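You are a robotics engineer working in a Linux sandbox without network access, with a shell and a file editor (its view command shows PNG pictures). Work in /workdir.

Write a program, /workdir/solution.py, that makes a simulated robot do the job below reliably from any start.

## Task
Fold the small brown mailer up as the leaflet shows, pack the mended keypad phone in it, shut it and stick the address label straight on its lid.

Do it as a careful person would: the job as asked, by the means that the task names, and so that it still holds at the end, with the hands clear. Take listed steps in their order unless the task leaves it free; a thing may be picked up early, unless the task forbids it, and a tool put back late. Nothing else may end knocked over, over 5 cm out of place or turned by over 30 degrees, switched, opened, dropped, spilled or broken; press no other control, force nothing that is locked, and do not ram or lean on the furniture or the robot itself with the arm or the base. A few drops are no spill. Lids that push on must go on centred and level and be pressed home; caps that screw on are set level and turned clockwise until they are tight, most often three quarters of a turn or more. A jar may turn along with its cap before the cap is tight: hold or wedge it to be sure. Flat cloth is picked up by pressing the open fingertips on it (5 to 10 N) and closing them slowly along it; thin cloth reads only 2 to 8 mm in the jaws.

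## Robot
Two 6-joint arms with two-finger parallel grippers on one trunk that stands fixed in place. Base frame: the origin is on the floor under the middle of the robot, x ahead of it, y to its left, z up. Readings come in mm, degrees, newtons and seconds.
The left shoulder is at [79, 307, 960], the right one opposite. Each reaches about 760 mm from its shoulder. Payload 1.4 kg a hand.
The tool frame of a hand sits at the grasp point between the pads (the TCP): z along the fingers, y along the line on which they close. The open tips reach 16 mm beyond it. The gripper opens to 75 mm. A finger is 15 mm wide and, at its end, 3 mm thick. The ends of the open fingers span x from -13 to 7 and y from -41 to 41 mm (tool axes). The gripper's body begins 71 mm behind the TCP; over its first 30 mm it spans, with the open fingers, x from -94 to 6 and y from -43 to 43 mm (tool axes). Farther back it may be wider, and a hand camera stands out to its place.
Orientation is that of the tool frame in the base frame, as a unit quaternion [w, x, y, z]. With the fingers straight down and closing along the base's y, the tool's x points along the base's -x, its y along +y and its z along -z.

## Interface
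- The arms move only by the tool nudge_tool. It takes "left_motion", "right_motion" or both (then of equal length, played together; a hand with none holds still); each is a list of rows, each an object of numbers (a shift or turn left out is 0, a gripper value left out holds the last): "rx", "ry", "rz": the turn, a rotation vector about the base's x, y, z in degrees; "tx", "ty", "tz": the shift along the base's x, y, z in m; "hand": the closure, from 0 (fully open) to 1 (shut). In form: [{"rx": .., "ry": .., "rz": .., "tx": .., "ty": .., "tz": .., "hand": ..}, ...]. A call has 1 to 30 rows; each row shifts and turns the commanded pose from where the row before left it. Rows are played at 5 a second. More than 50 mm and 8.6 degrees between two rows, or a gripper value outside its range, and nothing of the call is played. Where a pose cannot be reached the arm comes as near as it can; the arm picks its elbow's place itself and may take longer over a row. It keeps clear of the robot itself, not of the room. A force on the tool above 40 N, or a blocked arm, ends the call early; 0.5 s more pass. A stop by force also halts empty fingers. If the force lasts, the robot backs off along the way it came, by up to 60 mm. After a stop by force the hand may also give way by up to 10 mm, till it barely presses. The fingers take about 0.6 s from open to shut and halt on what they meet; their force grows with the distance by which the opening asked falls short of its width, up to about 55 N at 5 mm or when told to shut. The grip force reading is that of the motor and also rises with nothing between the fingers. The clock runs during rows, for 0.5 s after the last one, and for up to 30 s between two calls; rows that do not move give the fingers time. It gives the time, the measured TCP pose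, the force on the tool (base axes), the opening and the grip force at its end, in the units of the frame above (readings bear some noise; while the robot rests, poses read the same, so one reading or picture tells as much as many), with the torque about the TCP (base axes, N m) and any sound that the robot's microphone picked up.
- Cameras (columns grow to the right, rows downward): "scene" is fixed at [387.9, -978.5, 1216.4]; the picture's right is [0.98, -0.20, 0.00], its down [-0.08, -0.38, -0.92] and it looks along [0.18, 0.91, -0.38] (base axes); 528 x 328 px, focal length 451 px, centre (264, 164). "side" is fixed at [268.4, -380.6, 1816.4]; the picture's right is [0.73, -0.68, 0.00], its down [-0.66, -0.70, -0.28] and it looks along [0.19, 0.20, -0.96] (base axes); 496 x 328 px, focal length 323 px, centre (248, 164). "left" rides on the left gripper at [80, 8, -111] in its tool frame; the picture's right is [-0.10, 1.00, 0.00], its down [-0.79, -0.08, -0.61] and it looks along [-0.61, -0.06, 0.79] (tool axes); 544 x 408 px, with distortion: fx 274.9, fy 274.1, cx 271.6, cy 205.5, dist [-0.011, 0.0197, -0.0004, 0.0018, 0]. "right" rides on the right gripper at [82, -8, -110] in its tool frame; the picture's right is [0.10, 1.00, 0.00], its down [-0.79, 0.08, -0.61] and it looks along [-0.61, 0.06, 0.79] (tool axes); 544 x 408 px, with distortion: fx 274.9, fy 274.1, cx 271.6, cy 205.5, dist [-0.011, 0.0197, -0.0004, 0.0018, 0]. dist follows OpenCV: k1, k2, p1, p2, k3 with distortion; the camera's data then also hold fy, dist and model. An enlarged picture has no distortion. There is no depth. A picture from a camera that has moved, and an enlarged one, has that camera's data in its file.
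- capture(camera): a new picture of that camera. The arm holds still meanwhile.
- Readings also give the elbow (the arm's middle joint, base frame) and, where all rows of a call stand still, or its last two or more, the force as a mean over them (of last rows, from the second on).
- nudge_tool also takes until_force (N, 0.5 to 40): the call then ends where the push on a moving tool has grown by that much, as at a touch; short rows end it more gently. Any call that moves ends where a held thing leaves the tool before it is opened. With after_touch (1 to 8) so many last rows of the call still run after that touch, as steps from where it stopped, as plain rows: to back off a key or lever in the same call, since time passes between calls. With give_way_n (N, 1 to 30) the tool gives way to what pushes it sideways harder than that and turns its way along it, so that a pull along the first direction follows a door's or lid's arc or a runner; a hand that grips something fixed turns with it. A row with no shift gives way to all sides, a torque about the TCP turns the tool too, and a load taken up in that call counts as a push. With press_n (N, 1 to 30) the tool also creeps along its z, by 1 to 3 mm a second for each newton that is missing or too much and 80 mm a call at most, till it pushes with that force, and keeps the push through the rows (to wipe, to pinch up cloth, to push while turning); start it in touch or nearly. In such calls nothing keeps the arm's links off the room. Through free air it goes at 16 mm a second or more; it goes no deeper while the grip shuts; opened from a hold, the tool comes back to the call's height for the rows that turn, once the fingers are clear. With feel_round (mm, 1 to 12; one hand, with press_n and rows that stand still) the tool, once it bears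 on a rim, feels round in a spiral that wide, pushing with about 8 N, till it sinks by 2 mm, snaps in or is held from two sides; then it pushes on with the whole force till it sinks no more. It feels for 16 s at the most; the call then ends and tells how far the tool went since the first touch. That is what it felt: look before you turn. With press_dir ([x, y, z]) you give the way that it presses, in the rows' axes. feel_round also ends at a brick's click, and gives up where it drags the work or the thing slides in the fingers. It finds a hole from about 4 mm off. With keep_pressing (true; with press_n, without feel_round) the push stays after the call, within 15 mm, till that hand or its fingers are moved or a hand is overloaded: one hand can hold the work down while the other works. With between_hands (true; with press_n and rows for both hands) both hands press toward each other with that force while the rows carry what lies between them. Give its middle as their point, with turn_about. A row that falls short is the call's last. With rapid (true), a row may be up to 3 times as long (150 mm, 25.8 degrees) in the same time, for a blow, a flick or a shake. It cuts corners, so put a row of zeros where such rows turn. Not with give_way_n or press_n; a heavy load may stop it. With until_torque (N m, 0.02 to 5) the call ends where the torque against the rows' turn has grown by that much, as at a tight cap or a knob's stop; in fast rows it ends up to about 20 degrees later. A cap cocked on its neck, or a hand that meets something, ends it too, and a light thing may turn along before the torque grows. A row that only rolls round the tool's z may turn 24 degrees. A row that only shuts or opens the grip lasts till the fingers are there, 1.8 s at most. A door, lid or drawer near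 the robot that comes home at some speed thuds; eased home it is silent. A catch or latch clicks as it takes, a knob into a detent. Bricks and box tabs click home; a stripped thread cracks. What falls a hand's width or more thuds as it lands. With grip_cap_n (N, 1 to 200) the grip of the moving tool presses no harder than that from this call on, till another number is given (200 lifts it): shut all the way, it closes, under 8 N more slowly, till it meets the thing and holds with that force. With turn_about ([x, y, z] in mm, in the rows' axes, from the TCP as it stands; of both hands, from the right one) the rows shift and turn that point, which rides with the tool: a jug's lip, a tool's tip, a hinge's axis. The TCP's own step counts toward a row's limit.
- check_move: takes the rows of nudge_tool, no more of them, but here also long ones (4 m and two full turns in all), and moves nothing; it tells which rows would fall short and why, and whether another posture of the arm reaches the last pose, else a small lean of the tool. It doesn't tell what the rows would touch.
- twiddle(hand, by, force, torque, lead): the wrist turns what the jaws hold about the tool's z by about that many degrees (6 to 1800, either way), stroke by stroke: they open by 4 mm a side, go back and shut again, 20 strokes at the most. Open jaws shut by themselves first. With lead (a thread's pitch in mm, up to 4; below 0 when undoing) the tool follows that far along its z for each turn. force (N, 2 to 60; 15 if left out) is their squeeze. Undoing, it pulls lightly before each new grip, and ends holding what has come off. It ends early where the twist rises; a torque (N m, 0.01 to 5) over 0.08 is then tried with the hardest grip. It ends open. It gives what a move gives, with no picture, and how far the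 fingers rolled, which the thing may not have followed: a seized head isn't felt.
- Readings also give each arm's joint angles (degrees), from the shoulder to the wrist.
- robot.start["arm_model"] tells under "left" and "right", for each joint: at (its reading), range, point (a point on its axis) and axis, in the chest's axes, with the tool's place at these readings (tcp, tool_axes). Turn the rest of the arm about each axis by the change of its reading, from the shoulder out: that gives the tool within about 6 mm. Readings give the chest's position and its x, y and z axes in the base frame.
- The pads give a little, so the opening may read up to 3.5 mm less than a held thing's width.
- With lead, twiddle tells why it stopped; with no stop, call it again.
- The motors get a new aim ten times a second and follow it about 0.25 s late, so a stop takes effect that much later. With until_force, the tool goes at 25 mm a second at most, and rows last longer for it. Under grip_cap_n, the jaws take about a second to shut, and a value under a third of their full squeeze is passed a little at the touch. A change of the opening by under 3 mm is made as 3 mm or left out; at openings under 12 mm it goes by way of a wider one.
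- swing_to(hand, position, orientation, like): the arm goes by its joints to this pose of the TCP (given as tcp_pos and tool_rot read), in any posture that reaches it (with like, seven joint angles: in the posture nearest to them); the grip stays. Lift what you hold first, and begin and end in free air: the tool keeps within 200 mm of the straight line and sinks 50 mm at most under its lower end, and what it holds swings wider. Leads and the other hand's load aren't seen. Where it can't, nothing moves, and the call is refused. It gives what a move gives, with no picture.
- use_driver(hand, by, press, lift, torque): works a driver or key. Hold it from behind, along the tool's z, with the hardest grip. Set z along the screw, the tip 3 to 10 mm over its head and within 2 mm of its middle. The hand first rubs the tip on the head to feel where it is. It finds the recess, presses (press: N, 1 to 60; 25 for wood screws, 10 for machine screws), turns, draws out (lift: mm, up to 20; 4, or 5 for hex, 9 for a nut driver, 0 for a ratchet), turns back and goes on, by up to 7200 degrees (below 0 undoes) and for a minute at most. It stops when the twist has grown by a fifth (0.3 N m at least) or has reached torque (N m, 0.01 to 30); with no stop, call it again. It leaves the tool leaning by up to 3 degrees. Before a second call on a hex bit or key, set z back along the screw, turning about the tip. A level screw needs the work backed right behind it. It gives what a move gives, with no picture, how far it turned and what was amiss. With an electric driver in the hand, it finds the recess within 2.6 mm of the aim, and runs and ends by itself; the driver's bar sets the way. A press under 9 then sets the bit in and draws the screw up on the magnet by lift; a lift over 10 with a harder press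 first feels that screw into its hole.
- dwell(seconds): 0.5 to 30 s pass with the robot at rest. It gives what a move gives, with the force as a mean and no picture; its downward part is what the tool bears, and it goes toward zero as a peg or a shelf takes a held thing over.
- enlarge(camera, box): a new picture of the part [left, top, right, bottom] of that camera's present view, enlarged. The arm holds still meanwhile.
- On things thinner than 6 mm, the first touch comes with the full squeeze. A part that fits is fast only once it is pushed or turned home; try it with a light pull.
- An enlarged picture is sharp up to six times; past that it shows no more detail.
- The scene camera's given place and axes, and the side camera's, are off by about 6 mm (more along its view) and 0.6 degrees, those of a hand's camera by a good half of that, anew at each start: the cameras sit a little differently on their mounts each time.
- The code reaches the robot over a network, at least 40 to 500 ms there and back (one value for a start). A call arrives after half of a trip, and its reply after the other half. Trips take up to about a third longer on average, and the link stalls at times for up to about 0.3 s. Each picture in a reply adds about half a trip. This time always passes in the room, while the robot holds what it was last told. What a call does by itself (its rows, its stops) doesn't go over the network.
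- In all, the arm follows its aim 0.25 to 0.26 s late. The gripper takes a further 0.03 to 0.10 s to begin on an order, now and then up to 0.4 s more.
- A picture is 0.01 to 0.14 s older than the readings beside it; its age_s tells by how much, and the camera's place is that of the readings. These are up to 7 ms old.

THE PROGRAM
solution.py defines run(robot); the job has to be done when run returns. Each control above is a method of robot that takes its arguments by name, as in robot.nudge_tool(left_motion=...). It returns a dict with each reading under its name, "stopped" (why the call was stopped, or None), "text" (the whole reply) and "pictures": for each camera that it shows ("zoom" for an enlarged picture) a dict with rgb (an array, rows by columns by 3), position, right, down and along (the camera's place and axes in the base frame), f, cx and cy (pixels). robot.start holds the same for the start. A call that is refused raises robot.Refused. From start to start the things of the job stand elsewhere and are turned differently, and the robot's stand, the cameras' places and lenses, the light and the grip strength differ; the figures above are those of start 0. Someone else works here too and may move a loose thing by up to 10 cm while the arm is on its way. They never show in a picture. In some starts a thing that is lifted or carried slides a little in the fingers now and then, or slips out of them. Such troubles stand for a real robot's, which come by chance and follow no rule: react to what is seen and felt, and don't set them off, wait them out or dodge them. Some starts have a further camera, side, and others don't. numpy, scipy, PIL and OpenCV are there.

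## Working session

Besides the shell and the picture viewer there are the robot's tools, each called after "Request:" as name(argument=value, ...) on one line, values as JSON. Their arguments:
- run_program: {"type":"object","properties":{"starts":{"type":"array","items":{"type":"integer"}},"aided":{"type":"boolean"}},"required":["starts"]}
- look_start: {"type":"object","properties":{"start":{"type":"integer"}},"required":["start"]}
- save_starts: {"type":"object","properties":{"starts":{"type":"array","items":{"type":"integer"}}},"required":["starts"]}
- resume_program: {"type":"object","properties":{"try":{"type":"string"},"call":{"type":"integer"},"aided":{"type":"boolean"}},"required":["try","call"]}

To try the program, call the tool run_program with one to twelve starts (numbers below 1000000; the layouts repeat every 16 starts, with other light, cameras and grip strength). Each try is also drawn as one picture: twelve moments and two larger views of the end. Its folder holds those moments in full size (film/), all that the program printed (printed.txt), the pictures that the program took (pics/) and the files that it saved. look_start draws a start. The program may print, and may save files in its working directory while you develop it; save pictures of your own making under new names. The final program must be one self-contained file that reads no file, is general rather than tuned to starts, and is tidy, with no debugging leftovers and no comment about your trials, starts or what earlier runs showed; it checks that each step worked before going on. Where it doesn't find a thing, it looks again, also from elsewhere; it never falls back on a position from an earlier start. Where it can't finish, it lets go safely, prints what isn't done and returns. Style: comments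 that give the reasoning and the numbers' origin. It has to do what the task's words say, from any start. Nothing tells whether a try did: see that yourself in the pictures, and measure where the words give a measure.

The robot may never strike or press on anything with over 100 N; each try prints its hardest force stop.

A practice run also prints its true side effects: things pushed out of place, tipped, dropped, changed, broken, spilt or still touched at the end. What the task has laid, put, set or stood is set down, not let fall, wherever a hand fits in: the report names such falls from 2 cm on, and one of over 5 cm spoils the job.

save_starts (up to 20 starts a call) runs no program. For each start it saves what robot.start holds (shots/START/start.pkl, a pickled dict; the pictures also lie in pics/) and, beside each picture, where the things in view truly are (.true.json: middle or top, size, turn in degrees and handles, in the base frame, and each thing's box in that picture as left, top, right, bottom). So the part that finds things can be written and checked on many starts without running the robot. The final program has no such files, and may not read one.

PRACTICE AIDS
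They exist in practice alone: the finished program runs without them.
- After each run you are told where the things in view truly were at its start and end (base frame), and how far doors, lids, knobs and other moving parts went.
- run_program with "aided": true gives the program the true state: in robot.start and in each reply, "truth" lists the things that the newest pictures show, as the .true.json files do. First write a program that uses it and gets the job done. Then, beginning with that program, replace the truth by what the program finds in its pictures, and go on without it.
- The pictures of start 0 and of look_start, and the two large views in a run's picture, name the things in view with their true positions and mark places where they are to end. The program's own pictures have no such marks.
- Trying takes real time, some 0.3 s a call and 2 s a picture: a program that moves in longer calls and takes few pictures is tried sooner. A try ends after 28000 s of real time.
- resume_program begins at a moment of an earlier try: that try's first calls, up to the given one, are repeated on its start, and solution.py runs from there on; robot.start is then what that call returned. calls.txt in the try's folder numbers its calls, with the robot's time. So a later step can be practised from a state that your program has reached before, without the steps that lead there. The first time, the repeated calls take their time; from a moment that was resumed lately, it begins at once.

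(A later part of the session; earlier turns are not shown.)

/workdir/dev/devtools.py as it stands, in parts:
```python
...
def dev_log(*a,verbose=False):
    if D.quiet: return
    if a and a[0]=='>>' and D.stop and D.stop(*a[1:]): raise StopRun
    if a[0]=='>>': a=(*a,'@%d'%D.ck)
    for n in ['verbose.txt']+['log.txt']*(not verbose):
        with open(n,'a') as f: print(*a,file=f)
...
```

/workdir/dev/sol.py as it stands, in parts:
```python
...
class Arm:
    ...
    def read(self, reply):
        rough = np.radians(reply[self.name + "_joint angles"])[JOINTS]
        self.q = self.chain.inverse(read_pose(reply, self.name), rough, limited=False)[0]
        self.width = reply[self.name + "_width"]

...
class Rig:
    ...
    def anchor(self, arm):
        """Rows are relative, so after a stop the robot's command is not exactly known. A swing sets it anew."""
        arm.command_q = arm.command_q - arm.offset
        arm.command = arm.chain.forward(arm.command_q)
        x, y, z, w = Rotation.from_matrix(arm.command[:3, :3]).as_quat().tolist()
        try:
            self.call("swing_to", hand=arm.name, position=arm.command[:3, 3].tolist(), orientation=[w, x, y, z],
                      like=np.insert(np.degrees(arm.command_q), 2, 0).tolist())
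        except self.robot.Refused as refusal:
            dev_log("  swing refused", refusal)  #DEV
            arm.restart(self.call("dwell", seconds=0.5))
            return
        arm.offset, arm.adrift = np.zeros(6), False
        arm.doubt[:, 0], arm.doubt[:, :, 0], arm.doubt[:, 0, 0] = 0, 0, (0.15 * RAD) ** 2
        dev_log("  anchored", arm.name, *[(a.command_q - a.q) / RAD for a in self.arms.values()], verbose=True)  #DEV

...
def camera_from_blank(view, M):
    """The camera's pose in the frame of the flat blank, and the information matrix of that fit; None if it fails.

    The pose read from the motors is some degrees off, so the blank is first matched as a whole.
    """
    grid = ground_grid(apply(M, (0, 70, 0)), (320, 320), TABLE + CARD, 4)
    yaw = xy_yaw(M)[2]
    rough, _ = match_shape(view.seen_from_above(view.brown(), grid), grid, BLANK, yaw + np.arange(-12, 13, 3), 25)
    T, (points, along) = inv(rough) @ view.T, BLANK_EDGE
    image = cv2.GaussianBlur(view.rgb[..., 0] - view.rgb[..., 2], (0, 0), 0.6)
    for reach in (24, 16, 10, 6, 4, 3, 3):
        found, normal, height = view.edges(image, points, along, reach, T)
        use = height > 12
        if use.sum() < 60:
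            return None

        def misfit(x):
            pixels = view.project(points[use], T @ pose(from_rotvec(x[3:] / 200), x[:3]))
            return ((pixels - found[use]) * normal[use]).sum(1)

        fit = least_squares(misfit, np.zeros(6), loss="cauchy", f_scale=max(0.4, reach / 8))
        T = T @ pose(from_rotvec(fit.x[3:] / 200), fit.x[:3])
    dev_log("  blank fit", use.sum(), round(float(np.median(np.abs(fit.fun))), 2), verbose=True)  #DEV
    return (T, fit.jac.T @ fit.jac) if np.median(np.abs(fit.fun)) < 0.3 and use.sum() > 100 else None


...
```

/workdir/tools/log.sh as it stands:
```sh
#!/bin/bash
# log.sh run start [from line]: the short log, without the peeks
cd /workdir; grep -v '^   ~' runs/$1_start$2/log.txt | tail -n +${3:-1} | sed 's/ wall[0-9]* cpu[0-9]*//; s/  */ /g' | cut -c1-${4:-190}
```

```bash
cd /workdir; tools/log.sh 071 9 | cut -c1-170
```

```text
 misfits [0.6 0.8 1. 0.5 0.8 0.3 1.3 1.2 2.2 0.9 1.5 0.9 0.3 0.6]
 bench 270.0 452.0 [686. 97.4 -94. ] phone [401.3 362.8 28.9] label [ 372. -177.2 -95. ]
>> pinch Lin @45
 station [ 431.4 129.5 -108. ] 5.0 -> (np.float64(1.147882400540567), None) 0
[#58 t103] [ 430. 121. -108.] Lin=6 unseen lid tuck Rwing Lwing
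>> pinch Lin @59
 station [ 430.4 121.5 -108. ] 5.0 -> (np.float64(0.7719904896244145), None) 0
[#72 t129] [ 429. 114. -108.] Lin=14 unseen lid tuck Rwing Lwing
>> pinch Lin @73
 station [ 429.4 114.5 -108. ] 4.0 -> (np.float64(0.3351007469143781), None) 0
[#86 t155] [ 426. 104. -108.] Lin=23 unseen lid tuck Rwing Lwing
>> pinch Rin @87
 station [ 426.4 104.5 -108. ] 6.0 -> (np.float64(1.7234130065314446), None) 0
[#100 t184] [ 426. 102. -108.] Lin=23 Rin=11 unseen lid tuck Rwing Lwing
>> pinch Rin @101
 station [ 426.4 102.5 -108. ] 7.0 -> (0.5, array([410, 100, -64])) 1
 move phone [365. 415. 0.]
[#116 t214] [ 426. 102. -108.] Lin=23 Rin=11 unseen lid tuck Rwing Lwing
>> pinch Rin @117
 station [ 426.4 102.5 -108. ] 7.0 -> (0.5, array([410, 100, -64])) 1
 way 24
 foothold [-120. 30. 0.] 23 106
 foothold [40. 30. 0.] 10 37
 slid [ 426.4 102.5 -108. ] [410. 100. -64.] tip lag [-8.7 -5.3 -2.4] [ 7.9 0.4 -4.3]
[#132 t248] [404. 111. -81.] Lin=23 Rin=11 unseen lid tuck Rwing Lwing
>> pinch Rin @133
[#146 t274] [404. 112. -81.] Lin=23 Rin=23 unseen lid tuck Rwing Lwing
>> pinch front @147
[#160 t302] [405. 113. -81.] Lin=23 Rin=23 front=15 unseen lid tuck Rwing Lwing
>> pinch front @161
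[#174 t329] [407. 114. -81.] Lin=23 Rin=23 front=27 unseen lid tuck Rwing Lwing
>> lift_front @175
[#193 t367] [408. 114. -80.] Lin=23 Rin=23 front=42 unseen lid tuck Rwing Lwing
>> prop_back @194
[#216 t414] [413. 107. -78.] Lin=22 Rin=23 back=41 front=33 unseen Rbear Rtop Rin Rwing
>> raise_back @217
[#241 t472] [357. 87. -72.] Lin=22 Rin=23 back=73 front=33 unseen Rout Rtop Rin Lfear
>> raise_back @242
 note#246 right hand out of reach, approached as far as the arm can: row 4 (row 4: the arm would meet the robot's body; short by 20.0 mm and 4.0 degrees)
 swing refused it found no way there; nothing moved
[#272 t540] [346. 80. -72.] Lbear=-14 Lin=22 Rin=23 back=87 front=33 lid=-4 unseen Rbear Rout Rtop Rin
>> raise_front @274
 station [346.4 80.4 -72. ] 5.0 -> (np.float64(0.7804547886900508), None) 0
 note#280 right hand out of reach, approached as far as the arm can: row 1 (row 1: the arm would meet the other arm; short by 17.0 mm and 4.0 degrees)
 note#281 right hand out of reach, approached as far as the arm can: row 1 (row 1: the arm would meet the other arm; short by 14.0 mm and 3.0 degrees)
 note#282 right hand out of reach, approached as far as the arm can: row 1 (row 1: the arm would meet the other arm; short by 14.0 mm and 3.0 degrees)
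 note#283 right hand out of reach, approached as far as the arm can: row 1 (row 1: the arm would meet the other arm; short by 14.0 mm and 3.0 degrees)
 note#284 right hand out of reach, approached as far as the arm can: row 1 (row 1: the arm would meet the other arm; short by 15.0 mm and 3.0 degrees)
 note#285 right hand out of reach, approached as far as the arm can: row 1 (row 1: the arm would meet the other arm; short by 7.0 mm and 1.0 degrees)
[#294 t588] [345. 81. -72.] Lbear=-14 Lin=22 Rin=23 back=84 front=15 lid=-4 unseen Rbear Rout Rtop Rin
>> raise_front @295
 note#301 right hand out of reach, approached as far as the arm can: row 2 (row 2: the arm would meet the other arm; short by 7.0 mm and 2.0 degrees)
 note#302 right hand out of reach, approached as far as the arm can: row 1 (row 1: the arm would meet the other arm; short by 23.0 mm and 5.0 degrees)
 note#303 right hand out of reach, approached as far as the arm can: row 1 (row 1: the arm would meet the other arm; short by 15.0 mm and 3.0 degrees)
 note#304 right hand out of reach, approached as far as the arm can: row 1 (row 1: the arm would meet the other arm; short by 16.0 mm and 3.0 degrees)
 note#305 right hand out of reach, approached as far as the arm can: row 1 (row 1: the arm would meet the other arm; short by 14.0 mm and 3.0 degrees)
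[#315 t634] [346. 81. -71.] Lbear=-14 Lin=22 Rin=23 back=81 front=14 lid=-4 unseen Rbear Rout Rtop Rin
>> raise_front @316
[#340 t684] [345. 83. -71.] Lbear=-14 Lfear=-11 Lin=22 Rfear=-11 Rin=23 back=81 front=86 lid=-4 unseen Rbear Rout Rtop Rin
>> fold_ear 1 back @341
[#362 t730] [349. 92. -65.] Lbear=-14 Lfear=-10 Lin=22 Rbear=88 Rfear=-10 Rin=23 Rwing=11 back=84 front=86 lid=-4 unseen Rbear Rout Rtop Rin
>> fold_ear 1 front @363
[#383 t776] [350. 95. -64.] Lbear=-14 Lfear=-10 Lin=22 Rbear=88 Rfear=10 Rin=23 Rwing=11 back=84 front=86 lid=-4 unseen Rbear Rout Rtop Rin
>> fold_ear 1 front @384
[#404 t820] [355. 103. -58.] Lbear=-14 Lfear=-10 Lin=22 Rbear=88 Rfear=16 Rin=23 Rwing=11 back=84 front=86 lid=-4 unseen Rbear Rout Rtop Rin
>> fold_ear 1 front @405
[#422 t861] [354. 104. -58.] Lbear=-14 Lfear=-10 Lin=22 Rbear=88 Rfear=98 Rin=23 Rwing=11 back=82 front=82 lid=-4 unseen Rbear Rout Rtop Rin
>> fold_ear -1 back @423
[#441 t905] [353. 102. -58.] Lbear=92 Lfear=-10 Lin=22 Lwing=57 Rbear=88 Rfear=98 Rin=23 Rwing=11 back=72 front=82 lid=-4 unseen Rbear Rout Rtop Rin
>> fold_ear -1 front @442
[#461 t951] [365. 98. -64.] Lbear=92 Lin=22 Lwing=57 Rbear=88 Rfear=98 Rin=23 Rwing=11 back=73 front=86 lid=-4 unseen Rbear Rout Rtop Rin
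>> fold_ear -1 front @462
[#480 t996] [364. 98. -64.] Lbear=92 Lfear=96 Lin=22 Lwing=57 Rbear=88 Rfear=98 Rin=23 Rwing=11 back=73 front=79 lid=-4 unseen Rbear Rout Rtop Rin
>> flatten_wing -1 @481
[#498 t1035] [364. 97. -64.] Lbear=92 Lfear=96 Lin=22 Lwing=43 Rbear=88 Rfear=98 Rin=23 Rwing=11 back=67 front=79 lid=-5 unseen Rbear Rout Rtop Rin
>> flatten_wing -1 @499
[#516 t1075] [364. 97. -64.] Lbear=92 Lfear=96 Lin=22 Lwing=43 Rbear=88 Rfear=98 Rin=23 Rwing=11 back=67 front=79 lid=-5 unseen Rbear Rout Rtop Rin
>> flatten_wing -1 @517
[#534 t1115] [364. 97. -64.] Lbear=92 Lfear=96 Lin=22 Lwing=43 Rbear=88 Rfear=98 Rin=23 Rwing=11 back=67 front=79 lid=-5 unseen Rbear Rout Rtop Rin
>> lift_side -1 @535
[#562 t1167] [364. 97. -64.] Lbear=92 Lfear=96 Lin=24 Lout=43 Lwing=71 Rbear=88 Rfear=98 Rin=23 Rwing=11 back=67 front=79 lid=-5 unseen Rbear Rout Rtop Rin
>> roll_side -1 @563
 plan __init__ left [-3 -6 6] trunk -8 Lwing -8 Lin 12
 station [364.4 97.4 -64. ] 9.0 -> (0.5, array([410, 100, -88])) 1
 way 23
 foothold [-60. 10. 0.] -5 43
 foothold [ 40. -10. 0.] 13 42
 note#570 stopped in row 11 (left hand): the force on the tool passed its limit at 40 N (the readings are from after the stop) (hand on the other arm); the commanded pose
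 FAILED stopped in row 11 (left hand): the force on the tool passed its limit at 40 N (the readings are from after the stop) (hand on the other arm); the commanded pose i
[#580 t1201] [378. 102. -66.] Lbear=82 Lfear=96 Lin=24 Lout=42 Lwing=69 Rbear=88 Rfear=98 Rin=23 Rwing=11 back=69 front=79 lid=-5 unseen Rbear Rout Rtop Rin
>> roll_side -1 @581
 note#610 stopped in row 2 (left hand): the force on the tool passed its limit at 44 N (the readings are from after the stop); the commanded pose is now the measured one
 FAILED stopped in row 2 (left hand): the force on the tool passed its limit at 44 N (the readings are from after the stop); the commanded pose is now the measured one
[#620 t1274] [368. 91. -72.] Lbear=92 Lfear=96 Lin=49 Lout=58 Ltop=16 Lwing=71 Rbear=88 Rfear=98 Rin=23 Rwing=11 back=69 front=86 lid=-5 unseen Rbear Rout Rtop Rin
>> roll_side -1 @621
 note#635 stopped in row 2 (left hand): the held thing left the tool; the commanded pose is now the measured one
 note#650 left hand out of reach, approached as far as the arm can: row 1 (row 1: the arm would meet the robot's body; short by 12.0 mm and 3.0 degrees)
 note#653 left hand out of reach, approached as far as the arm can: row 2 (row 2: the arm would meet the robot's body; short by 10.0 mm and 3.0 degrees)
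 note#654 left hand out of reach, approached as far as the arm can: row 1 (row 1: the arm would meet the robot's body; short by 13.0 mm and 6.0 degrees)
 note#655 left hand out of reach, approached as far as the arm can: row 1 (row 1: the arm would meet the robot's body; short by 16.0 mm and 6.0 degrees)
[#668 t1360] [393. 87. -79.] Lbear=92 Lfear=96 Lin=73 Lout=58 Ltop=25 Lwing=66 Rbear=88 Rfear=98 Rin=23 Rwing=11 back=89 front=86 lid=-5 unseen back Rbear Rtop Rin
>> roll_side -1 @669
 plan __init__ right [ 37 4 -75] reach -40 Rwing 3 Rfear 7
 plan __init__ left [ 9 0 15] trunk -15 Lwing -15 lid -4
 plan __init__ right [ 39 4 -75] reach -46 Rwing 3 Rfear 7
 station [393.4 87.5 -79. ] 10.0 -> (np.float64(5.694716393702194), None) 8
 note#687 stopped in row 6 (left hand): the held thing left the tool; the commanded pose is now the measured one
 note#704 the left forearm leant on something, up to 4 N
 note#705 left hand out of reach, approached as far as the arm can: row 1 (row 1: the arm would meet the other arm; short by 4.0 mm and 4.0 degrees)
 note#706 left hand out of reach, approached as far as the arm can: row 1 (row 1: the arm would meet the other arm; short by 13.0 mm and 5.0 degrees)
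 note#707 left hand out of reach, approached as far as the arm can: row 1 (row 1: the arm would meet the other arm; short by 7.0 mm and 3.0 degrees)
 note#709 the left forearm leant on something, up to 9 N
[#716 t1455] [418. 77. -87.] Lbear=90 Lfear=90 Lin=77 Lout=59 Ltop=35 Lwing=79 Rbear=88 Rfear=91 Rin=23 Rwing=11 back=89 front=86 lid=-4 unseen back Rbear Rtop Rin
>> roll_side -1 @717
 plan __init__ right [ 32 -1 -92] feeder -11 reach -11 Rwing -5
 plan __init__ right [ 37 4 -75] reach -40 Rwing 4 Rfear 7
 plan __init__ left [ 4 2 15] Lwing -15 trunk -15 lid -6
 plan __init__ right [ 39 4 -75] reach -45 Rwing 5 Rfear 7
 station [418.4 77.5 -87. ] inf -> (np.float64(4.118851345352123), array([410, 100, -88])) 8
 way 19
 foothold [-20. -10. 0.] 2 18
 foothold [ 20. -10. 0.] 12 22
 route right other arm -30 hold
 FAILED no way for the right hand
[#726 t1482] [420. 77. -87.] Lbear=90 Lfear=90 Lin=77 Lout=59 Ltop=35 Lwing=79 Rbear=88 Rfear=91 Rin=23 Rwing=11 back=89 front=86 lid=-4 unseen back Rbear Rtop Rin
>> roll_side -1 @727
 plan __init__ right [ 32 -1 -92] feeder -11 reach -11 Rwing -6
 plan __init__ right [ 37 4 -75] reach -40 Rwing 4 Rfear 7
 plan __init__ left [ 4 2 15] Lwing -15 trunk -15 lid -6
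 plan __init__ right [ 39 4 -75] reach -45 Rwing 5 Rfear 7
 station [420.4 77.5 -87. ] inf -> (np.float64(4.118851345352123), array([410, 100, -88])) 8
 way 19
 foothold [-20. -10. 0.] 2 18
 foothold [ 20. -10. 0.] 12 22
 route right other arm -30 hold
 FAILED no way for the right hand
[#738 t1512] [422. 77. -88.] Lbear=90 Lfear=90 Lin=77 Lout=59 Ltop=35 Lwing=79 Rbear=88 Rfear=91 Rin=23 Rwing=11 back=89 front=86 lid=-4 unseen back Rbear Rtop Rin
>> roll_side -1 @739
 plan __init__ right [ 32 0 -91] reach -11 feeder -11 Rwing -4
 plan __init__ right [ 37 4 -75] reach -40 Rwing 4 Rfear 7
 plan __init__ left [ 5 -3 15] Lwing -15 trunk -15 lid -6
 plan __init__ right [ 39 4 -75] reach -45 Rwing 4 Rfear 7
 station [422.4 77.5 -88. ] inf -> (np.float64(4.048835072444639), array([410, 100, -88])) 8
 way 19
 foothold [-20. -10. 0.] 2 18
 foothold [ 20. -10. 0.] 12 22
 route right other arm -30 hold
 FAILED no way for the right hand
[#750 t1543] [424. 77. -88.] Lbear=90 Lfear=90 Lin=77 Lout=59 Ltop=35 Lwing=79 Rbear=88 Rfear=91 Rin=23 Rwing=11 back=89 front=86 lid=-4 unseen back Rbear Rtop Rin
>> roll_side -1 @751
 plan __init__ right [ 32 0 -91] feeder -11 reach -11 Rwing -4
 plan __init__ right [ 37 4 -75] reach -40 Rwing 4 Rfear 7
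 plan __init__ left [ 5 -3 15] Lwing -15 trunk -15 lid -6
 plan __init__ right [ 39 4 -75] reach -45 Rwing 4 Rfear 7
 station [424.4 77.5 -88. ] inf -> (np.float64(4.048835072444639), array([410, 100, -88])) 8
 way 19
 foothold [-20. -10. 0.] 2 18
 foothold [ 20. -10. 0.] 12 22
 route right other arm -30 hold
 FAILED no way for the right hand
[#762 t1574] [426. 77. -88.] Lbear=90 Lfear=90 Lin=77 Lout=59 Ltop=35 Lwing=79 Rbear=88 Rfear=91 Rin=23 Rwing=11 back=89 front=86 lid=-4 unseen back Rbear Rtop Rin
>> roll_side -1 @763
 plan __init__ right [ 32 0 -91] reach -11 feeder -11 Rwing -5
 plan __init__ right [ 37 4 -75] reach -40 Rwing 4 Rfear 7
 plan __init__ left [ 5 -3 15] Lwing -15 trunk -15 lid -6
 plan __init__ right [ 39 4 -75] reach -45 Rwing 4 Rfear 7
 station [426.4 77.5 -88. ] inf -> (np.float64(4.048835072444639), array([410, 100, -88])) 8
 way 19
 foothold [-20. -10. 0.] 2 18
 foothold [ 20. -10. 0.] 12 22
 route right other arm -30 hold
 FAILED no way for the right hand
[#772 t1601] [424. 76. -88.] Lbear=90 Lfear=90 Lin=77 Lout=59 Ltop=35 Lwing=79 Rbear=88 Rfear=91 Rin=23 Rwing=11 back=89 front=86 lid=-4 unseen back Rbear Rtop Rin
>> roll_side -1 @773
 plan __init__ right [ 32 0 -91] feeder -12 reach -12 Rwing -5
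 FAILED no room for the right hand (feeder)
[#781 t1616] [424. 76. -88.] Lbear=90 Lfear=90 Lin=77 Lout=59 Ltop=35 Lwing=79 Rbear=88 Rfear=91 Rin=23 Rwing=11 back=89 front=86 lid=-4 unseen back Rbear Rtop Rin
>> roll_side -1 @782
 plan __init__ right [ 32 0 -91] feeder -12 reach -12 Rwing -5
 FAILED no room for the right hand (feeder)
[#786 t1625] [424. 76. -88.] Lbear=90 Lfear=90 Lin=77 Lout=59 Ltop=35 Lwing=79 Rbear=88 Rfear=91 Rin=23 Rwing=11 back=89 front=86 lid=-4 unseen back Rbear Rtop Rin
>> flatten_wing 1 @787
[#804 t1666] [424. 76. -88.] Lbear=90 Lfear=90 Lin=77 Lout=58 Ltop=35 Lwing=79 Rbear=88 Rfear=91 Rin=23 Rwing=11 back=89 front=86 lid=-4 unseen back Rbear Rtop Rin
>> flatten_wing 1 @805
[#822 t1707] [423. 77. -88.] Lbear=90 Lfear=90 Lin=77 Lout=58 Ltop=35 Lwing=79 Rbear=88 Rfear=91 Rin=23 Rwing=11 back=89 front=86 lid=-4 unseen back Rbear Rtop Rin
>> flatten_wing 1 @823
[#840 t1747] [423. 77. -88.] Lbear=90 Lfear=90 Lin=77 Lout=58 Ltop=35 Lwing=79 Rbear=88 Rfear=91 Rin=23 Rwing=11 back=89 front=86 lid=-4 unseen back Rbear Rtop Rin
>> lift_side 1 @841
 plan __init__ right [5] feeder -23 tuck -21 label -19
 plan __init__ right [5] feeder -23 tuck -21 label -20
 plan __init__ right [5] feeder -23 tuck -21 reach -17
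 plan __init__ right [5] feeder -23 tuck -21 label -20
 plan __init__ right [5] feeder -23 tuck -21 label -20
 plan __init__ right [-2] feeder -17 reach -17 tuck -12
 plan __init__ right [2] tuck -18 label -18 feeder -14
 station [423.4 77.5 -88. ] inf -> (np.float64(7.5568077253580554), array([410, 100, -64])) 8
 way 20
 foothold [-20. -10. 0.] 2 -2
 foothold [ 20. -10. 0.] 12 22
 route right other arm -30 hold
 FAILED no way for the right hand
[#850 t1770] [424. 77. -88.] Lbear=90 Lfear=90 Lin=77 Lout=58 Ltop=35 Lwing=79 Rbear=88 Rfear=91 Rin=23 Rwing=11 back=89 front=86 lid=-4 unseen back Rbear Rtop Rin
>> lift_side 1 @851
 plan __init__ right [5] feeder -23 tuck -21 label -18
 plan __init__ right [5] feeder -23 tuck -21 label -20
 plan __init__ right [5] feeder -23 tuck -21 reach -17
 plan __init__ right [5] feeder -23 tuck -21 label -20
 plan __init__ right [5] feeder -23 tuck -21 label -20
 plan __init__ right [-2] feeder -17 reach -17 tuck -12
 plan __init__ right [2] tuck -18 label -18 feeder -14
 station [424.4 77.5 -88. ] inf -> (np.float64(7.679650308566352), array([410, 100, -64])) 8
 way 20
 foothold [-20. -10. 0.] 2 -2
 foothold [ 20. -10. 0.] 12 22
 route right other arm -30 hold
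 FAILED no way for the right hand
[#862 t1795] [424. 77. -88.] Lbear=90 Lfear=90 Lin=77 Lout=58 Ltop=35 Lwing=79 Rbear=88 Rfear=91 Rin=23 Rwing=11 back=89 front=86 lid=-4 unseen back Rbear Rtop Rin
>> lift_side 1 @863
 plan __init__ right [5] feeder -23 tuck -21 label -18
 plan __init__ right [5] feeder -23 tuck -21 label -20
 plan __init__ right [5] feeder -23 tuck -21 reach -17
 plan __init__ right [5] feeder -23 tuck -21 label -20
 plan __init__ right [5] feeder -23 tuck -21 label -20
 plan __init__ right [-2] feeder -17 reach -17 tuck -12
 plan __init__ right [2] tuck -18 label -18 feeder -14
 station [424.4 77.5 -88. ] inf -> (np.float64(7.679650308566352), array([410, 100, -64])) 8
 way 20
 foothold [-20. -10. 0.] 2 -2
 foothold [ 20. -10. 0.] 12 22
 route right other arm -30 hold
 FAILED no way for the right hand
[#874 t1821] [423. 76. -88.] Lbear=90 Lfear=90 Lin=77 Lout=58 Ltop=35 Lwing=79 Rbear=88 Rfear=91 Rin=23 Rwing=11 back=89 front=86 lid=-4 unseen back Rbear Rtop Rin
>> lift_side 1 @875
 plan __init__ right [5] feeder -23 tuck -21 label -19
 plan __init__ right [5] feeder -23 tuck -21 label -20
 plan __init__ right [5] feeder -23 tuck -21 reach -17
 plan __init__ right [5] feeder -23 tuck -21 label -20
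 plan __init__ right [5] feeder -23 tuck -21 label -19
 plan __init__ right [-2] reach -17 feeder -17 tuck -12
 plan __init__ right [2] tuck -18 label -18 feeder -14
 station [423.4 76.5 -88. ] inf -> (np.float64(7.679650308566352), array([410, 100, -64])) 8
 way 20
 foothold [-20. -10. 0.] 2 -2
 foothold [ 20. -10. 0.] 11 22
 route right other arm -30 hold
 FAILED no way for the right hand
[#886 t1847] [422. 76. -88.] Lbear=90 Lfear=90 Lin=77 Lout=58 Ltop=35 Lwing=79 Rbear=88 Rfear=91 Rin=23 Rwing=11 back=89 front=86 lid=-4 unseen back Rbear Rtop Rin
>> lift_side 1 @887
 plan __init__ right [5] feeder -23 tuck -21 label -20
 plan __init__ right [5] feeder -23 tuck -21 label -20
 plan __init__ right [5] feeder -23 tuck -21 reach -17
 plan __init__ right [5] feeder -23 tuck -21 label -20
 plan __init__ right [5] feeder -23 tuck -21 label -19
 plan __init__ right [-2] feeder -17 reach -16 tuck -12
 plan __init__ right [2] label -18 tuck -18 feeder -14
 station [422.4 76.5 -88. ] inf -> (np.float64(7.675355865752408), array([410, 100, -64])) 8
 way 20
 foothold [-20. -10. 0.] 2 -2
 foothold [ 20. -10. 0.] 12 22
 route right other arm -30 hold
 FAILED no way for the right hand
[#898 t1873] [424. 76. -88.] Lbear=90 Lfear=90 Lin=77 Lout=58 Ltop=35 Lwing=79 Rbear=88 Rfear=91 Rin=23 Rwing=11 back=89 front=86 lid=-4 unseen back Rbear Rtop Rin
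>> lift_side 1 @899
 plan __init__ right [5] feeder -23 tuck -21 label -18
 plan __init__ right [5] feeder -23 tuck -21 label -20
 plan __init__ right [5] feeder -23 tuck -21 reach -17
 plan __init__ right [5] feeder -23 tuck -21 label -20
 plan __init__ right [5] feeder -23 tuck -21 label -19
 plan __init__ right [-2] feeder -17 reach -16 tuck -12
 plan __init__ right [2] label -18 tuck -18 feeder -14
 station [424.4 76.5 -88. ] inf -> (np.float64(7.675355865752408), array([410, 100, -64])) 8
 way 20
 foothold [-20. -10. 0.] 2 -2
 foothold [ 20. -10. 0.] 11 22
 route right other arm -30 hold
 FAILED no way for the right hand
[#908 t1896] [424. 76. -88.] Lbear=90 Lfear=90 Lin=77 Lout=58 Ltop=35 Lwing=79 Rbear=88 Rfear=91 Rin=23 Rwing=11 back=89 front=86 lid=-4 unseen back Rbear Rtop Rin
>> lift_side 1 @909
 plan __init__ right [5] feeder -23 tuck -21 label -18
 FAILED no room for the right hand (feeder)
[#913 t1904] [424. 76. -88.] Lbear=90 Lfear=90 Lin=77 Lout=58 Ltop=35 Lwing=79 Rbear=88 Rfear=91 Rin=23 Rwing=11 back=89 front=86 lid=-4 unseen back Rbear Rtop Rin
>> lift_side 1 @914
 plan __init__ right [5] feeder -23 tuck -21 label -18
 FAILED no room for the right hand (feeder)
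[#920 t1916] [424. 76. -88.] Lbear=90 Lfear=90 Lin=77 Lout=58 Ltop=35 Lwing=79 Rbear=88 Rfear=91 Rin=23 Rwing=11 back=89 front=86 lid=-4 unseen back Rbear Rtop Rin
>> lift_side 1 @921
 plan __init__ right [5] feeder -23 tuck -21 label -18
 FAILED no room for the right hand (feeder)
[#927 t1927] [424. 76. -88.] Lbear=90 Lfear=90 Lin=77 Lout=58 Ltop=35 Lwing=79 Rbear=88 Rfear=91 Rin=23 Rwing=11 back=89 front=86 lid=-4 unseen back Rbear Rtop Rin
>> lift_side 1 @928
 plan __init__ right [5] feeder -23 tuck -21 label -18
 FAILED no room for the right hand (feeder)
[#934 t1939] [424. 76. -88.] Lbear=90 Lfear=90 Lin=77 Lout=58 Ltop=35 Lwing=79 Rbear=88 Rfear=91 Rin=23 Rwing=11 back=89 front=86 lid=-4 unseen back Rbear Rtop Rin
>> roll_side 1 @935
 plan __init__ right [-7 2 9] feeder -31 label -28 bench -24
 plan __init__ right [-15 7 10] feeder -31 label -28 bench -27
 plan __init__ right [-9 -1 9] feeder -26 bench -26 label -24
 plan __init__ right [18 20 9] label -35 feeder -34 Rwing -21
 plan __init__ right [23 -9 7] label -26 bench -26 lid -21
 plan __init__ right [ 0 -9 9] bench -24 feeder -24 reach -23
 plan __init__ right [16 20 11] bench -18 Rwing -16 feeder -14
 plan __init__ right [-2 -9 11] feeder -25 bench -25 label -23
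 plan __init__ right [ 1 -5 3] label -28 trunk -28 feeder -27
 station [424.4 76.5 -88. ] inf -> (np.float64(inf), None) 8
 plan __init__ right [-7 2 9] feeder -31 label -28 bench -24
 FAILED no room for the right hand (feeder)
[#939 t1951] [424. 76. -88.] Lbear=90 Lfear=90 Lin=77 Lout=58 Ltop=35 Lwing=79 Rbear=88 Rfear=91 Rin=23 Rwing=11 back=89 front=86 lid=-4 unseen back Rbear Rtop Rin
>> roll_side 1 @940
 plan __init__ right [-7 2 9] feeder -31 label -28 bench -24
 plan __init__ right [-15 7 10] feeder -31 label -28 bench -27
 plan __init__ right [-9 -1 9] feeder -26 bench -26 label -24
 plan __init__ right [18 20 9] label -35 feeder -34 Rwing -21
 plan __init__ right [23 -9 7] label -26 bench -26 lid -21
 plan __init__ right [ 0 -9 9] bench -24 feeder -24 reach -23
 plan __init__ right [16 20 11] bench -18 Rwing -16 feeder -14
 plan __init__ right [-2 -9 11] feeder -25 bench -25 label -23
 plan __init__ right [ 1 -5 3] label -28 trunk -28 feeder -27
 station [424.4 76.5 -88. ] inf -> (np.float64(inf), None) 8
 plan __init__ right [-7 2 9] feeder -31 label -28 bench -24
 FAILED no room for the right hand (feeder)
[#944 t1962] [424. 76. -88.] Lbear=90 Lfear=90 Lin=77 Lout=58 Ltop=35 Lwing=79 Rbear=88 Rfear=91 Rin=23 Rwing=11 back=89 front=86 lid=-4 unseen back Rbear Rtop Rin
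>> roll_side 1 @945
 plan __init__ right [-7 2 9] feeder -31 label -28 bench -24
 plan __init__ right [-15 7 10] feeder -31 label -28 bench -27
 plan __init__ right [-9 -1 9] feeder -26 bench -26 label -24
 plan __init__ right [18 20 9] label -35 feeder -34 Rwing -21
 plan __init__ right [23 -9 7] label -26 bench -26 lid -21
 plan __init__ right [ 0 -9 9] bench -24 feeder -24 reach -23
 plan __init__ right [16 20 11] bench -18 Rwing -16 feeder -14
 plan __init__ right [-2 -9 11] feeder -25 bench -25 label -23
 plan __init__ right [ 1 -5 3] label -28 trunk -28 feeder -27
 station [424.4 76.5 -88. ] inf -> (np.float64(inf), None) 8
 plan __init__ right [-7 2 9] feeder -31 label -28 bench -24
 FAILED no room for the right hand (feeder)
[#949 t1974] [424. 76. -88.] Lbear=90 Lfear=90 Lin=77 Lout=58 Ltop=35 Lwing=79 Rbear=88 Rfear=91 Rin=23 Rwing=11 back=89 front=86 lid=-4 unseen back Rbear Rtop Rin
>> roll_side 1 @950
 plan __init__ right [-7 2 9] feeder -31 label -28 bench -24
 plan __init__ right [-15 7 10] feeder -31 label -28 bench -27
 plan __init__ right [-9 -1 9] feeder -26 bench -26 label -24
 plan __init__ right [18 20 9] label -35 feeder -34 Rwing -21
 plan __init__ right [23 -9 7] label -26 bench -26 lid -21
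 plan __init__ right [ 0 -9 9] bench -24 feeder -24 reach -23
 plan __init__ right [16 20 11] bench -18 Rwing -16 feeder -14
 plan __init__ right [-2 -9 11] feeder -25 bench -25 label -23
 plan __init__ right [ 1 -5 3] label -28 trunk -28 feeder -27
 station [424.4 76.5 -88. ] inf -> (np.float64(inf), None) 8
 plan __init__ right [-7 2 9] feeder -31 label -28 bench -24
 FAILED no room for the right hand (feeder)
[#958 t1993] [424. 76. -88.] Lbear=90 Lfear=90 Lin=77 Lout=58 Ltop=35 Lwing=79 Rbear=88 Rfear=91 Rin=23 Rwing=11 back=89 front=86 lid=-4 unseen back Rbear Rtop Rin
>> roll_side 1 @959
 plan __init__ right [-7 2 9] feeder -31 label -28 bench -24
 plan __init__ right [-15 7 10] feeder -31 label -28 bench -27
 plan __init__ right [-9 -1 9] feeder -26 bench -26 label -24
 plan __init__ right [18 20 9] label -35 feeder -34 Rwing -21
 plan __init__ right [23 -9 7] label -26 bench -26 lid -21
 plan __init__ right [ 0 -9 9] bench -24 feeder -24 reach -23
 plan __init__ right [16 20 11] bench -18 Rwing -16 feeder -14
 plan __init__ right [-2 -9 11] feeder -25 bench -25 label -23
 plan __init__ right [ 1 -5 3] label -28 trunk -28 feeder -27
 station [424.4 76.5 -88. ] inf -> (np.float64(inf), None) 8
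 plan __init__ right [-7 2 9] feeder -31 label -28 bench -24
 FAILED no room for the right hand (feeder)
[#963 t2005] [424. 76. -88.] Lbear=90 Lfear=90 Lin=77 Lout=58 Ltop=35 Lwing=79 Rbear=88 Rfear=91 Rin=23 Rwing=11 back=89 front=86 lid=-4 unseen back Rbear Rtop Rin
>> pack @964
 station [424.4 76.5 -88. ] 4.0 -> (np.float64(0.2895397203282073), None) 0
[#979 t2035] [424. 76. -88.] Lbear=90 Lfear=90 Lin=77 Lout=58 Ltop=35 Lwing=79 Rbear=88 Rfear=91 Rin=23 Rwing=11 back=89 front=83 lid=-4 unseen back Rbear Rtop Rin
>> fold_wing 1 @980
 plan __init__ right [ 42 172 106] reach -30 tuck -1 lid 5
 plan __init__ right [ 42 172 106] reach -37 tuck -1 lid 5
 plan __init__ right [ 42 172 106] reach -55 tuck -1 lid 5
 plan __init__ right [ 36 171 106] reach -31 tuck -5 lid 2
 plan __init__ right [ 34 171 106] reach -44 tuck -7 lid 1
 plan __init__ right [ 50 171 106] reach -27 tuck 3 lid 6
 plan __init__ right [ 50 171 106] reach -66 tuck 3 lid 6
 plan plan_rail left [ 38 -12] reach -12 Lwing 9 Lout 16
 plan __init__ right [ 34 171 106] reach -47 tuck -7 lid 1
 station [424.4 76.5 -88. ] inf -> (np.float64(inf), None) 8
 plan __init__ right [ 42 172 106] reach -30 tuck -1 lid 5
 FAILED no room for the right hand (reach)
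[#984 t2048] [424. 76. -88.] Lbear=90 Lfear=90 Lin=77 Lout=58 Ltop=35 Lwing=79 Rbear=88 Rfear=91 Rin=23 Rwing=11 back=89 front=83 lid=-4 unseen back Rbear Rtop Rin
>> fold_wing 1 @985
 plan __init__ right [ 42 172 106] reach -30 tuck -1 lid 5
 plan __init__ right [ 42 172 106] reach -37 tuck -1 lid 5
 plan __init__ right [ 42 172 106] reach -55 tuck -1 lid 5
 plan __init__ right [ 36 171 106] reach -31 tuck -5 lid 2
 plan __init__ right [ 34 171 106] reach -44 tuck -7 lid 1
 plan __init__ right [ 50 171 106] reach -27 tuck 3 lid 6
 plan __init__ right [ 50 171 106] reach -66 tuck 3 lid 6
 plan plan_rail left [ 38 -12] reach -12 Lwing 9 Lout 16
 plan __init__ right [ 34 171 106] reach -47 tuck -7 lid 1
 station [424.4 76.5 -88. ] inf -> (np.float64(inf), None) 8
 plan __init__ right [ 42 172 106] reach -30 tuck -1 lid 5
 FAILED no room for the right hand (reach)
[#989 t2062] [424. 76. -88.] Lbear=90 Lfear=90 Lin=77 Lout=58 Ltop=35 Lwing=79 Rbear=88 Rfear=91 Rin=23 Rwing=11 back=89 front=83 lid=-4 unseen back Rbear Rtop Rin
>> fold_wing 1 @990
 plan __init__ right [ 42 172 106] reach -30 tuck -1 lid 5
 plan __init__ right [ 42 172 106] reach -37 tuck -1 lid 5
 plan __init__ right [ 42 172 106] reach -55 tuck -1 lid 5
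 plan __init__ right [ 36 171 106] reach -31 tuck -5 lid 2
 plan __init__ right [ 34 171 106] reach -44 tuck -7 lid 1
 plan __init__ right [ 50 171 106] reach -27 tuck 3 lid 6
 plan __init__ right [ 50 171 106] reach -66 tuck 3 lid 6
 plan plan_rail left [ 38 -12] reach -12 Lwing 9 Lout 16
 plan __init__ right [ 34 171 106] reach -47 tuck -7 lid 1
 station [424.4 76.5 -88. ] inf -> (np.float64(inf), None) 8
 plan __init__ right [ 42 172 106] reach -30 tuck -1 lid 5
 FAILED no room for the right hand (reach)
[#996 t2078] [424. 76. -88.] Lbear=90 Lfear=90 Lin=77 Lout=58 Ltop=35 Lwing=79 Rbear=88 Rfear=91 Rin=23 Rwing=11 back=89 front=83 lid=-4 unseen back Rbear Rtop Rin
>> fold_tuck @997
 plan plan_rail right [ 30 -11] feeder -13 reach -4 label -1
 plan plan_rail right [ 33 -11] reach -10 feeder -10 label 10
 plan plan_rail right [ 35 -11] feeder -15 reach -15 label 4
 plan __init__ left [30 0] reach -44 tuck 6 lid 15
 plan __init__ left [ 37 -25] reach -24 tuck 6 lid 15
 station [424.4 76.5 -88. ] 18.0 -> (2.5, array([410, 100, -64])) 8
 way 20
.py", line 2004, in finish
 if not self.advance():
 ~~~~~~~~~~~~^^
 File "solution.py", line 1983, in advance
 self.stroke(way)
 ~~~~~~~~~~~^^^^^
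 File "solution.py", line 1846, in stroke
 tips = np.stack([apply(T, self.footholds()) for T in [self.M] + places], 1)
 ~~~~~~~~~~~~~~^^
 File "solution.py", line 1840, in footholds
 return np.vstack(flat + [(90 * side, -10, 48) for side in HANDS if self.latched(side)])
 ~~~~~~~~~^^^^^^^^^^^^^^^^^^^^^^^^^^^^^^^^^^^^^^^^^^^^^^^^^^^^^^^^^^^^^^^^^^^^^^^
 return _nx.concatenate(arrs, 0, dtype=dtype, casting=casting)
 ~~~~~~~~~~~~~~~^^^^^^^^^^^^^^^^^^^^^^^^^^^^^^^^^^^^^^^
ValueError: need at least one array to concatenate

END #997 t2083
```

```bash
cd /workdir; cat > tools/log.py <<'EOF'
"""log.py run start [first call] [last call] [v]: one line per step"""
import sys,re
run,S=sys.argv[1:3]; a=[int(x) for x in sys.argv[3:] if x.isdigit()]+[0,0][len([x for x in sys.argv[3:] if x.isdigit()]):]; lo,hi=a[0],a[1] or 1e9; V='v' in sys.argv
L=open(f'/workdir/runs/{run}_start{S}/'+('verbose.txt' if V else 'log.txt')).read().split('\n')
state={}; cur=0; line=''; seen=set(); out=[]
def tidy(s): return re.sub(r'\[ ','[',re.sub(r' +',' ',re.sub(r'np.float64|array|\.(?=[ \]])','',s))).strip()
def flush():
    global line
    if line and lo<=cur<=hi: out.append(line if V else line[:330])
    line=''
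def changes(l,keep):
    A={k:int(v) for k,v in re.findall(r'(\w+)=(-?\d+)',l)}; d=' '.join(f'{k}={A.get(k,0)}' for k in dict.fromkeys([*A,*(state if keep else [])]) if abs(A.get(k,0)-state.get(k,0))>=3)
    if keep:
        for k in list(state)+list(A):
            if abs(A.get(k,0)-state.get(k,0))>=3: state[k]=A.get(k,0)
    return d
for l in L:
    if l.startswith('>>'):
        flush(); cur=int(l.split('@')[1]); line='@%d '%cur+l[3:].split('@')[0].strip()+':'; seen=set()
    elif l.startswith('[#'):
        p=re.findall(r'\[([-\d. ]+)\]',l); line+=(' \n  => ' if V else ' ')+'('+tidy(p[0])+') '+changes(l.split('unseen')[0].split('|')[0],True)+(' |'+l.split('|',1)[1] if '|' in l else '')
    elif l.startswith('   ~'):
        if V: p=re.findall(r'\[([-\d. ]+)\]',l); line+='\n  ~'+l[4:].split('#')[0]+(tidy(p[0]) if p else '')+' '+changes(l,False)
    elif 'note#' in l:
        k=re.findall(r"meet the [\w' ]+|limit at \d+ N|left the tool|\w+ \w+ leant|hand on the other arm|click|thud|blocked",l) or [l.split(' ',3)[-1][:70]]
        for x in k:
            if x not in seen: seen.add(x); line+=' !'+x+';'
    elif 'station' in l and l.rstrip().split('->')[-1].count('None'): continue
    elif l.lstrip().startswith(('plan ','route ')) and not V:
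        t=tidy(l); t=re.sub(r'\[.*\] ','',t); t=' '.join(t.split()[:5]).replace('__init__ ','')
        if len(seen)<3 and t[:14] not in seen: seen.add(t[:14]); line+=' '+t+';'
    elif any(k in l for k in('blank fit','anchored','cal [','misfits','foothold' if not V else 'cal [')): continue
    elif l.strip(): line+=('\n  ' if V else ' ')+tidy(l)[:400 if V else 110]+';'*(not V)
flush(); print('\n'.join(out[:int(1e9) if V else 45]))
EOF
python3 tools/log.py 071 5; python3 tools/log.py 071 11 0 620
```

```text
 bench 286.0 308.0 [722.2 -1.2 -98 ] phone [358.6 229.1 -33.4] label [489.7 -372.9 -71.8];
@45 pinch Lin: station [500 -24.2 -52.6] 8.0 -> (0.5, ([410, 10, -88])) 1; move phone [336 265 30]; (500 -24 -53.) 
@61 pinch Lin: station [500 -24.2 -52.6] 8.0 -> (0.5, ([410, 10, -88])) 1; way 20; slid [500 -24.2 -52.6] [410 10 -88] tip lag [37.4 -20.7 0.3] [-6.5 -1 -2.9]; (411 4 -75.) 
@76 pinch Lin: (410 5 -75.) Lin=9
@90 pinch Lin: (408 6 -76.) Lin=21
@104 pinch Rin: (408 7 -75.) Rin=8
@118 pinch Rin: (408 10 -75.) Rin=16
@132 pinch Rin: (406 14 -75.) Rin=30
@146 pinch front: (407 14 -75.) front=15
@160 pinch front: (409 14 -75.) front=26
@174 lift_front: (409 14 -75.) front=45
@193 prop_back: (418 16 -73.) back=42 front=34
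@216 raise_back: (360 -98 -117.) back=66 front=31
@241 raise_back: plan left Lwing -8; station [359.8 -97.6 -116.6] inf -> (0.5, ([410, 10, -88])) 1; way 21; slid [359.8 -97.6 -116.6] [410 10 -88] tip lag [-0.4 6.5 -0.7] [116.3 111.8 -2.1]; !thud; (-148 -358 -5.)  !right hand out of reach, approached as far as the arm can: row 4 (row ;
@257 raise_back: station [-148 -358.2 -4.6] inf -> (0.5, ([410, 10, -88])) 1; way -145; plan left reach -114; FAILED no room for the left hand (reach); plan viewpoint right reach -20; Traceback (most recent call last):; File "/workdir/dev/devtools.py", line 97, in dev_run; job.finish(); ~~~~~~~~~~^^; File "solution.py", line 200
 bench 278.0 392.0 [734 60.7 -92 ] phone [467.6 311 -44.8] label [556.6 -251.8 -71.8];
@45 pinch Lin: station [430.8 61.2 -173.1] inf -> (0.5, ([410, 10, -88])) 1; way 22; slid [430.8 61.2 -173.1] [406.8 17.7 -97.2] tip lag [0.1 -5.6 -0.3] [-4 3.2 -4 ]; (422 46 -116.) 
@61 pinch Lin: (422 47 -116.) Lin=12
@75 pinch Lin: (420 44 -116.) Lin=23
@89 pinch Rin: (420 43 -116.) Rin=9
@103 pinch Rin: (419 42 -115.) Rin=20
@117 pinch front: (423 40 -115.) front=13
@131 pinch front: (431 37 -115.) front=20
@145 lift_front: !meet the other arm; (434 35 -113.) front=40
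@166 prop_back: plan left reach -48; station [434.3 35.1 -113.1] inf -> (0.5, ([410, 10, -88])) 1; way 36; slid [434.3 35.1 -113.1] [410 10 -88] tip lag [-12.4 -4.2 -3 ] [2.6 1.1 -3.5]; (416 17 -94.) 
@181 prop_back: (422 13 -91.) back=42 front=31
@204 raise_back: (362 13 -78.) back=75
@230 raise_front: !meet the other arm; (362 13 -78.) front=80
@255 fold_ear 1 back: (362 13 -78.) Rbear=93
@274 fold_ear 1 front: (361 13 -78.) Rfear=89 front=76
@293 fold_ear -1 back: (360 12 -78.) Lbear=95
@312 fold_ear -1 front: (360 12 -78.) Lfear=98
@331 lift_side -1: (359 11 -78.) Lout=42
@357 roll_side -1: !meet the robot's body; !limit at 40 N; FAILED stopped in row 2 (left hand): the force on the tool passed its limit at 40 N (the readings are from aft; (352 7 -80.) Lin=53 Lout=60 Ltop=10 front=80
@400 roll_side -1: !left the tool; !meet the robot's body; (305 47 -127.) Lbear=104 Lfear=127 Lin=102 Lout=96 Ltop=5 Rbear=103 Rfear=71 Rout=-48 back=65
@446 roll_side -1: plan right reach -72; station [304.5 46.7 -127.1] inf -> (0.5, ([410, 10, -88])) 1; way 20; route right other arm -38; FAILED no way for the right hand; (249 -14 -136.) Lfear=98 Lin=72 Rbear=93 Rout=-16 Rwing=-38 back=68 front=74
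@456 roll_side -1: station [249.3 -14.2 -136.1] inf -> (0.5, ([410, 10, -88])) 1; way 25; !limit at 70 N; !hand on the other arm; FAILED stopped in row 6 (right hand): the force on the tool passed its limit at 70 N (the readings are from af; (369 -102 -161.) Rwing=-31 front=80
@474 roll_side -1: station [368.6 -101.6 -161.1] inf -> (0.5, ([410, 10, -88])) 1; way 26; slid [368.6 -101.6 -161.1] [410 10 -88] tip lag [-59.3 -13.8 -3.4] [43.5 -42.7 -4 ]; route left other arm -10; (434 15 -162.) Rout=-11 front=75
@491 roll_side -1: station [433.9 15.1 -162.1] inf -> (0.5, ([410, 10, -88])) 1; way 62; !meet the other arm; swing refused it found no way there; nothing moved; swing refused it found no way there; nothing moved; slid [433.9 15.1 -162.1] [410 10 -88] tip lag [-36.2 -9.8 -3.5] [41.8 -20.1 -33.9]; (419 20 -162.) Rout=-8
@511 roll_side -1: station [419 20.4 -162.1] inf -> (0.5, ([410, 10, -88])) 1; way 62; !meet the other arm; swing refused it found no way there; nothing moved; swing refused it found no way there; nothing moved; slid [419 20.4 -162.1] [410 10 -88] tip lag [-36.1 -7.7 -4.6] [31 -11.5 -39.7]; (419 18 -161.) 
@530 roll_side -1: station [419 18.4 -161.1] inf -> (0.5, ([410, 10, -88])) 1; way 62; !meet the other arm; swing refused it found no way there; nothing moved; swing refused it found no way there; nothing moved; slid [419 18.4 -161.1] [410 10 -88] tip lag [-41.6 -6.3 -4.6] [39.8 -20.9 -38 ]; (421 16 -162.) 
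@551 roll_side -1: plan left reach -74; FAILED no room for the left hand (reach); (421 16 -162.) 
@558 roll_side -1: plan left reach -74; FAILED no room for the left hand (reach); (421 16 -162.) 
@567 roll_side -1: plan left reach -74; FAILED no room for the left hand (reach); (421 16 -162.) 
@572 pinch Rin: station [420.9 16.4 -162.1] inf -> (0.5, ([410, 10, -88])) 1; way 62; !meet the other arm; swing refused it found no way there; nothing moved; swing refused it found no way there; nothing moved; slid [420.9 16.4 -162.1] [410 10 -88] tip lag [-35 -10.6 -5 ] [32.2 -13.6 -42.8]; (417 21 -162.) 
@592 pinch Rin: station [417 21.5 -162.1] inf -> (0.5, ([410, 10, -88])) 1; way 62; !right forearm leant; slid [417 21.5 -162.1] [410 10 -88] tip lag [-57 -4.1 -4.5] [46.8 -38.6 -3.6]; route left other arm -16; (426 14 -159.) Rbear=84 back=64
@609 pinch Rin: station [425.9 14.3 -159.1] inf -> (0.5, ([410, 10, -88])) 1; way 62; route right other arm -13; !limit at 40 N; !hand on the other arm; FAILED stopped in row 18 (right hand): the force on the tool passed its limit at 40 N (the readings are from a; (431 30 -158.) 
```

```bash
cd /workdir; python3 tools/log.py 071 11 181 204 v; python3 tools/log.py 071 9 217 242 v | grep -v plan; python3 tools/log.py 071 5 216 216 v | grep -v plan
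```

```text
@181 prop_back:
  plan __init__ left [61 9 -20 66 -5 3] Lwing 3 reach 5 phone 7
  plan plan_hold right [25 -84 15 45 0] bench 25 trunk 37 reach 91
  plan plan_hold right [-21 14 36 29 0] front 10 lid 10 tuck 18
  plan __init__ left [61 9 -20 66 -5 3] Lwing 3 reach 5 phone 7
  plan plan_hold right [25 -84 15 45 0] bench 25 trunk 37 reach 91
  plan plan_hold right [-21 14 36 29 0] front 10 lid 10 tuck 18
  ~ rocked 417 24 -89. front=26
  ~ propped 417 20 -88. front=31
  ~ held 427 21 -92. Lbear=9 Lwing=5 back=48 front=31
  follow 53>37.1(3.0N e11 p15) 53>44(5.6N e5 p17) 70>68.9(7.2N e-1 p16)
  ~ followed 426 22 -91. back=90 front=31
  plan viewpoint left [27 55 335] trunk 46 front 47 Rfear 47
  plan viewpoint right [27 55 335] other arm 23 trunk 46 reach 47 
  => (422 13 -91.) back=42 front=31
@204 raise_back:
  plan __init__ left [59 4 -1 63 5 -3] Lwing 1 Lbear 1 reach 8
  plan plan_hold right [-43 -28 49 20 76] front 6 tuck 6 lid 7
  plan __init__ left [59 4 -1 63 5 -3] Lwing 1 Lbear 1 reach 8
  plan plan_hold right [-43 -28 49 20 76] front 6 tuck 6 lid 7
  follow 53>40(1.1N e10 p15) 53>43.2(3.4N e8 p15) 69>73.2(6.4N e-4 p15) 85>87.5(5.6N e-3 p16) 101>105(5.2N e-4 p12) 117>127(4.8N e-9 p11) 130>130(3.1N e-0 p11)
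  ~ followed 421 17 -92. back=134
  follow 141>153(5.2N e-11 p4) 152>165(4.4N e-18 p7) 154>165(2.6N e-17 p5)
  ~ followed 363 21 -76. back=76
  plan viewpoint left [27 55 335] trunk 46 front 49 Rfear 50
  plan viewpoint right [27 55 335] other arm 23 trunk 46 reach 50 
  => (362 13 -78.) back=75
@217 raise_back:
  follow 51.8>43.8(1.1N e6 p11) 67.8>66.1(3.6N e1 p13) 83.8>78.9(4.4N e2 p16) 99.8>106(5.6N e-6 p8) 116>124(4.6N e-7 p10) 130>130(3.2N e-1 p11)
  ~ followed 426 105 -79. back=133
  follow 141>153(5.2N e-12 p5) 152>165(4.2N e-18 p6) 154>165(2.2N e-12 p4)
  ~ followed 370 85 -72. back=73
  => (357 87 -72.) back=73
@242 raise_back:
  follow 84.4>77.3(1.1N e6 p8) 100>101(3.1N e-1 p11) 116>115(3.5N e-0 p14) 130>127(3.9N e1 p16)
  ~ followed 374 80 -77. Lwing=-13 back=135
  follow 141>134(6.1N e-1 p15) 152>138(7.1N e7 p17) 152>141(9.4N e5 p16) 152>143(11.0N e4 p14) 152>146(12.2N e2 p13) 154>146(13.2N e4 p13) 154>147(14.4N e3 p12) 154>148(15.4N e3 p12) 154>148(16.5N e3 p11) 154>149(17.5N e2 p10)
  ~ followed 371 77 -76. Lbear=-24 Lwing=-5 back=147 lid=-16
  swing refused it found no way there; nothing moved 
  => (346 80 -72.) Lbear=-14 back=87 lid=-4
@216 raise_back:
  follow 52.7>46.1(1.1N e5 p9) 68.7>66.7(2.9N e1 p12) 84.7>84.1(3.6N e-0 p11) 101>105(4.1N e-4 p8) 117>117(3.5N e-1 p10) 130>127(3.8N e1 p11)
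  ~ followed 417 6 -76. back=135
  follow 141>165(6.0N e-28 p15) 152>165(5.0N e-20 p8) 154>165(3.0N e-13 p6)
  ~ followed 344 -60 -72. back=72 front=31
  => (360 -98 -117.) back=66 front=31
```

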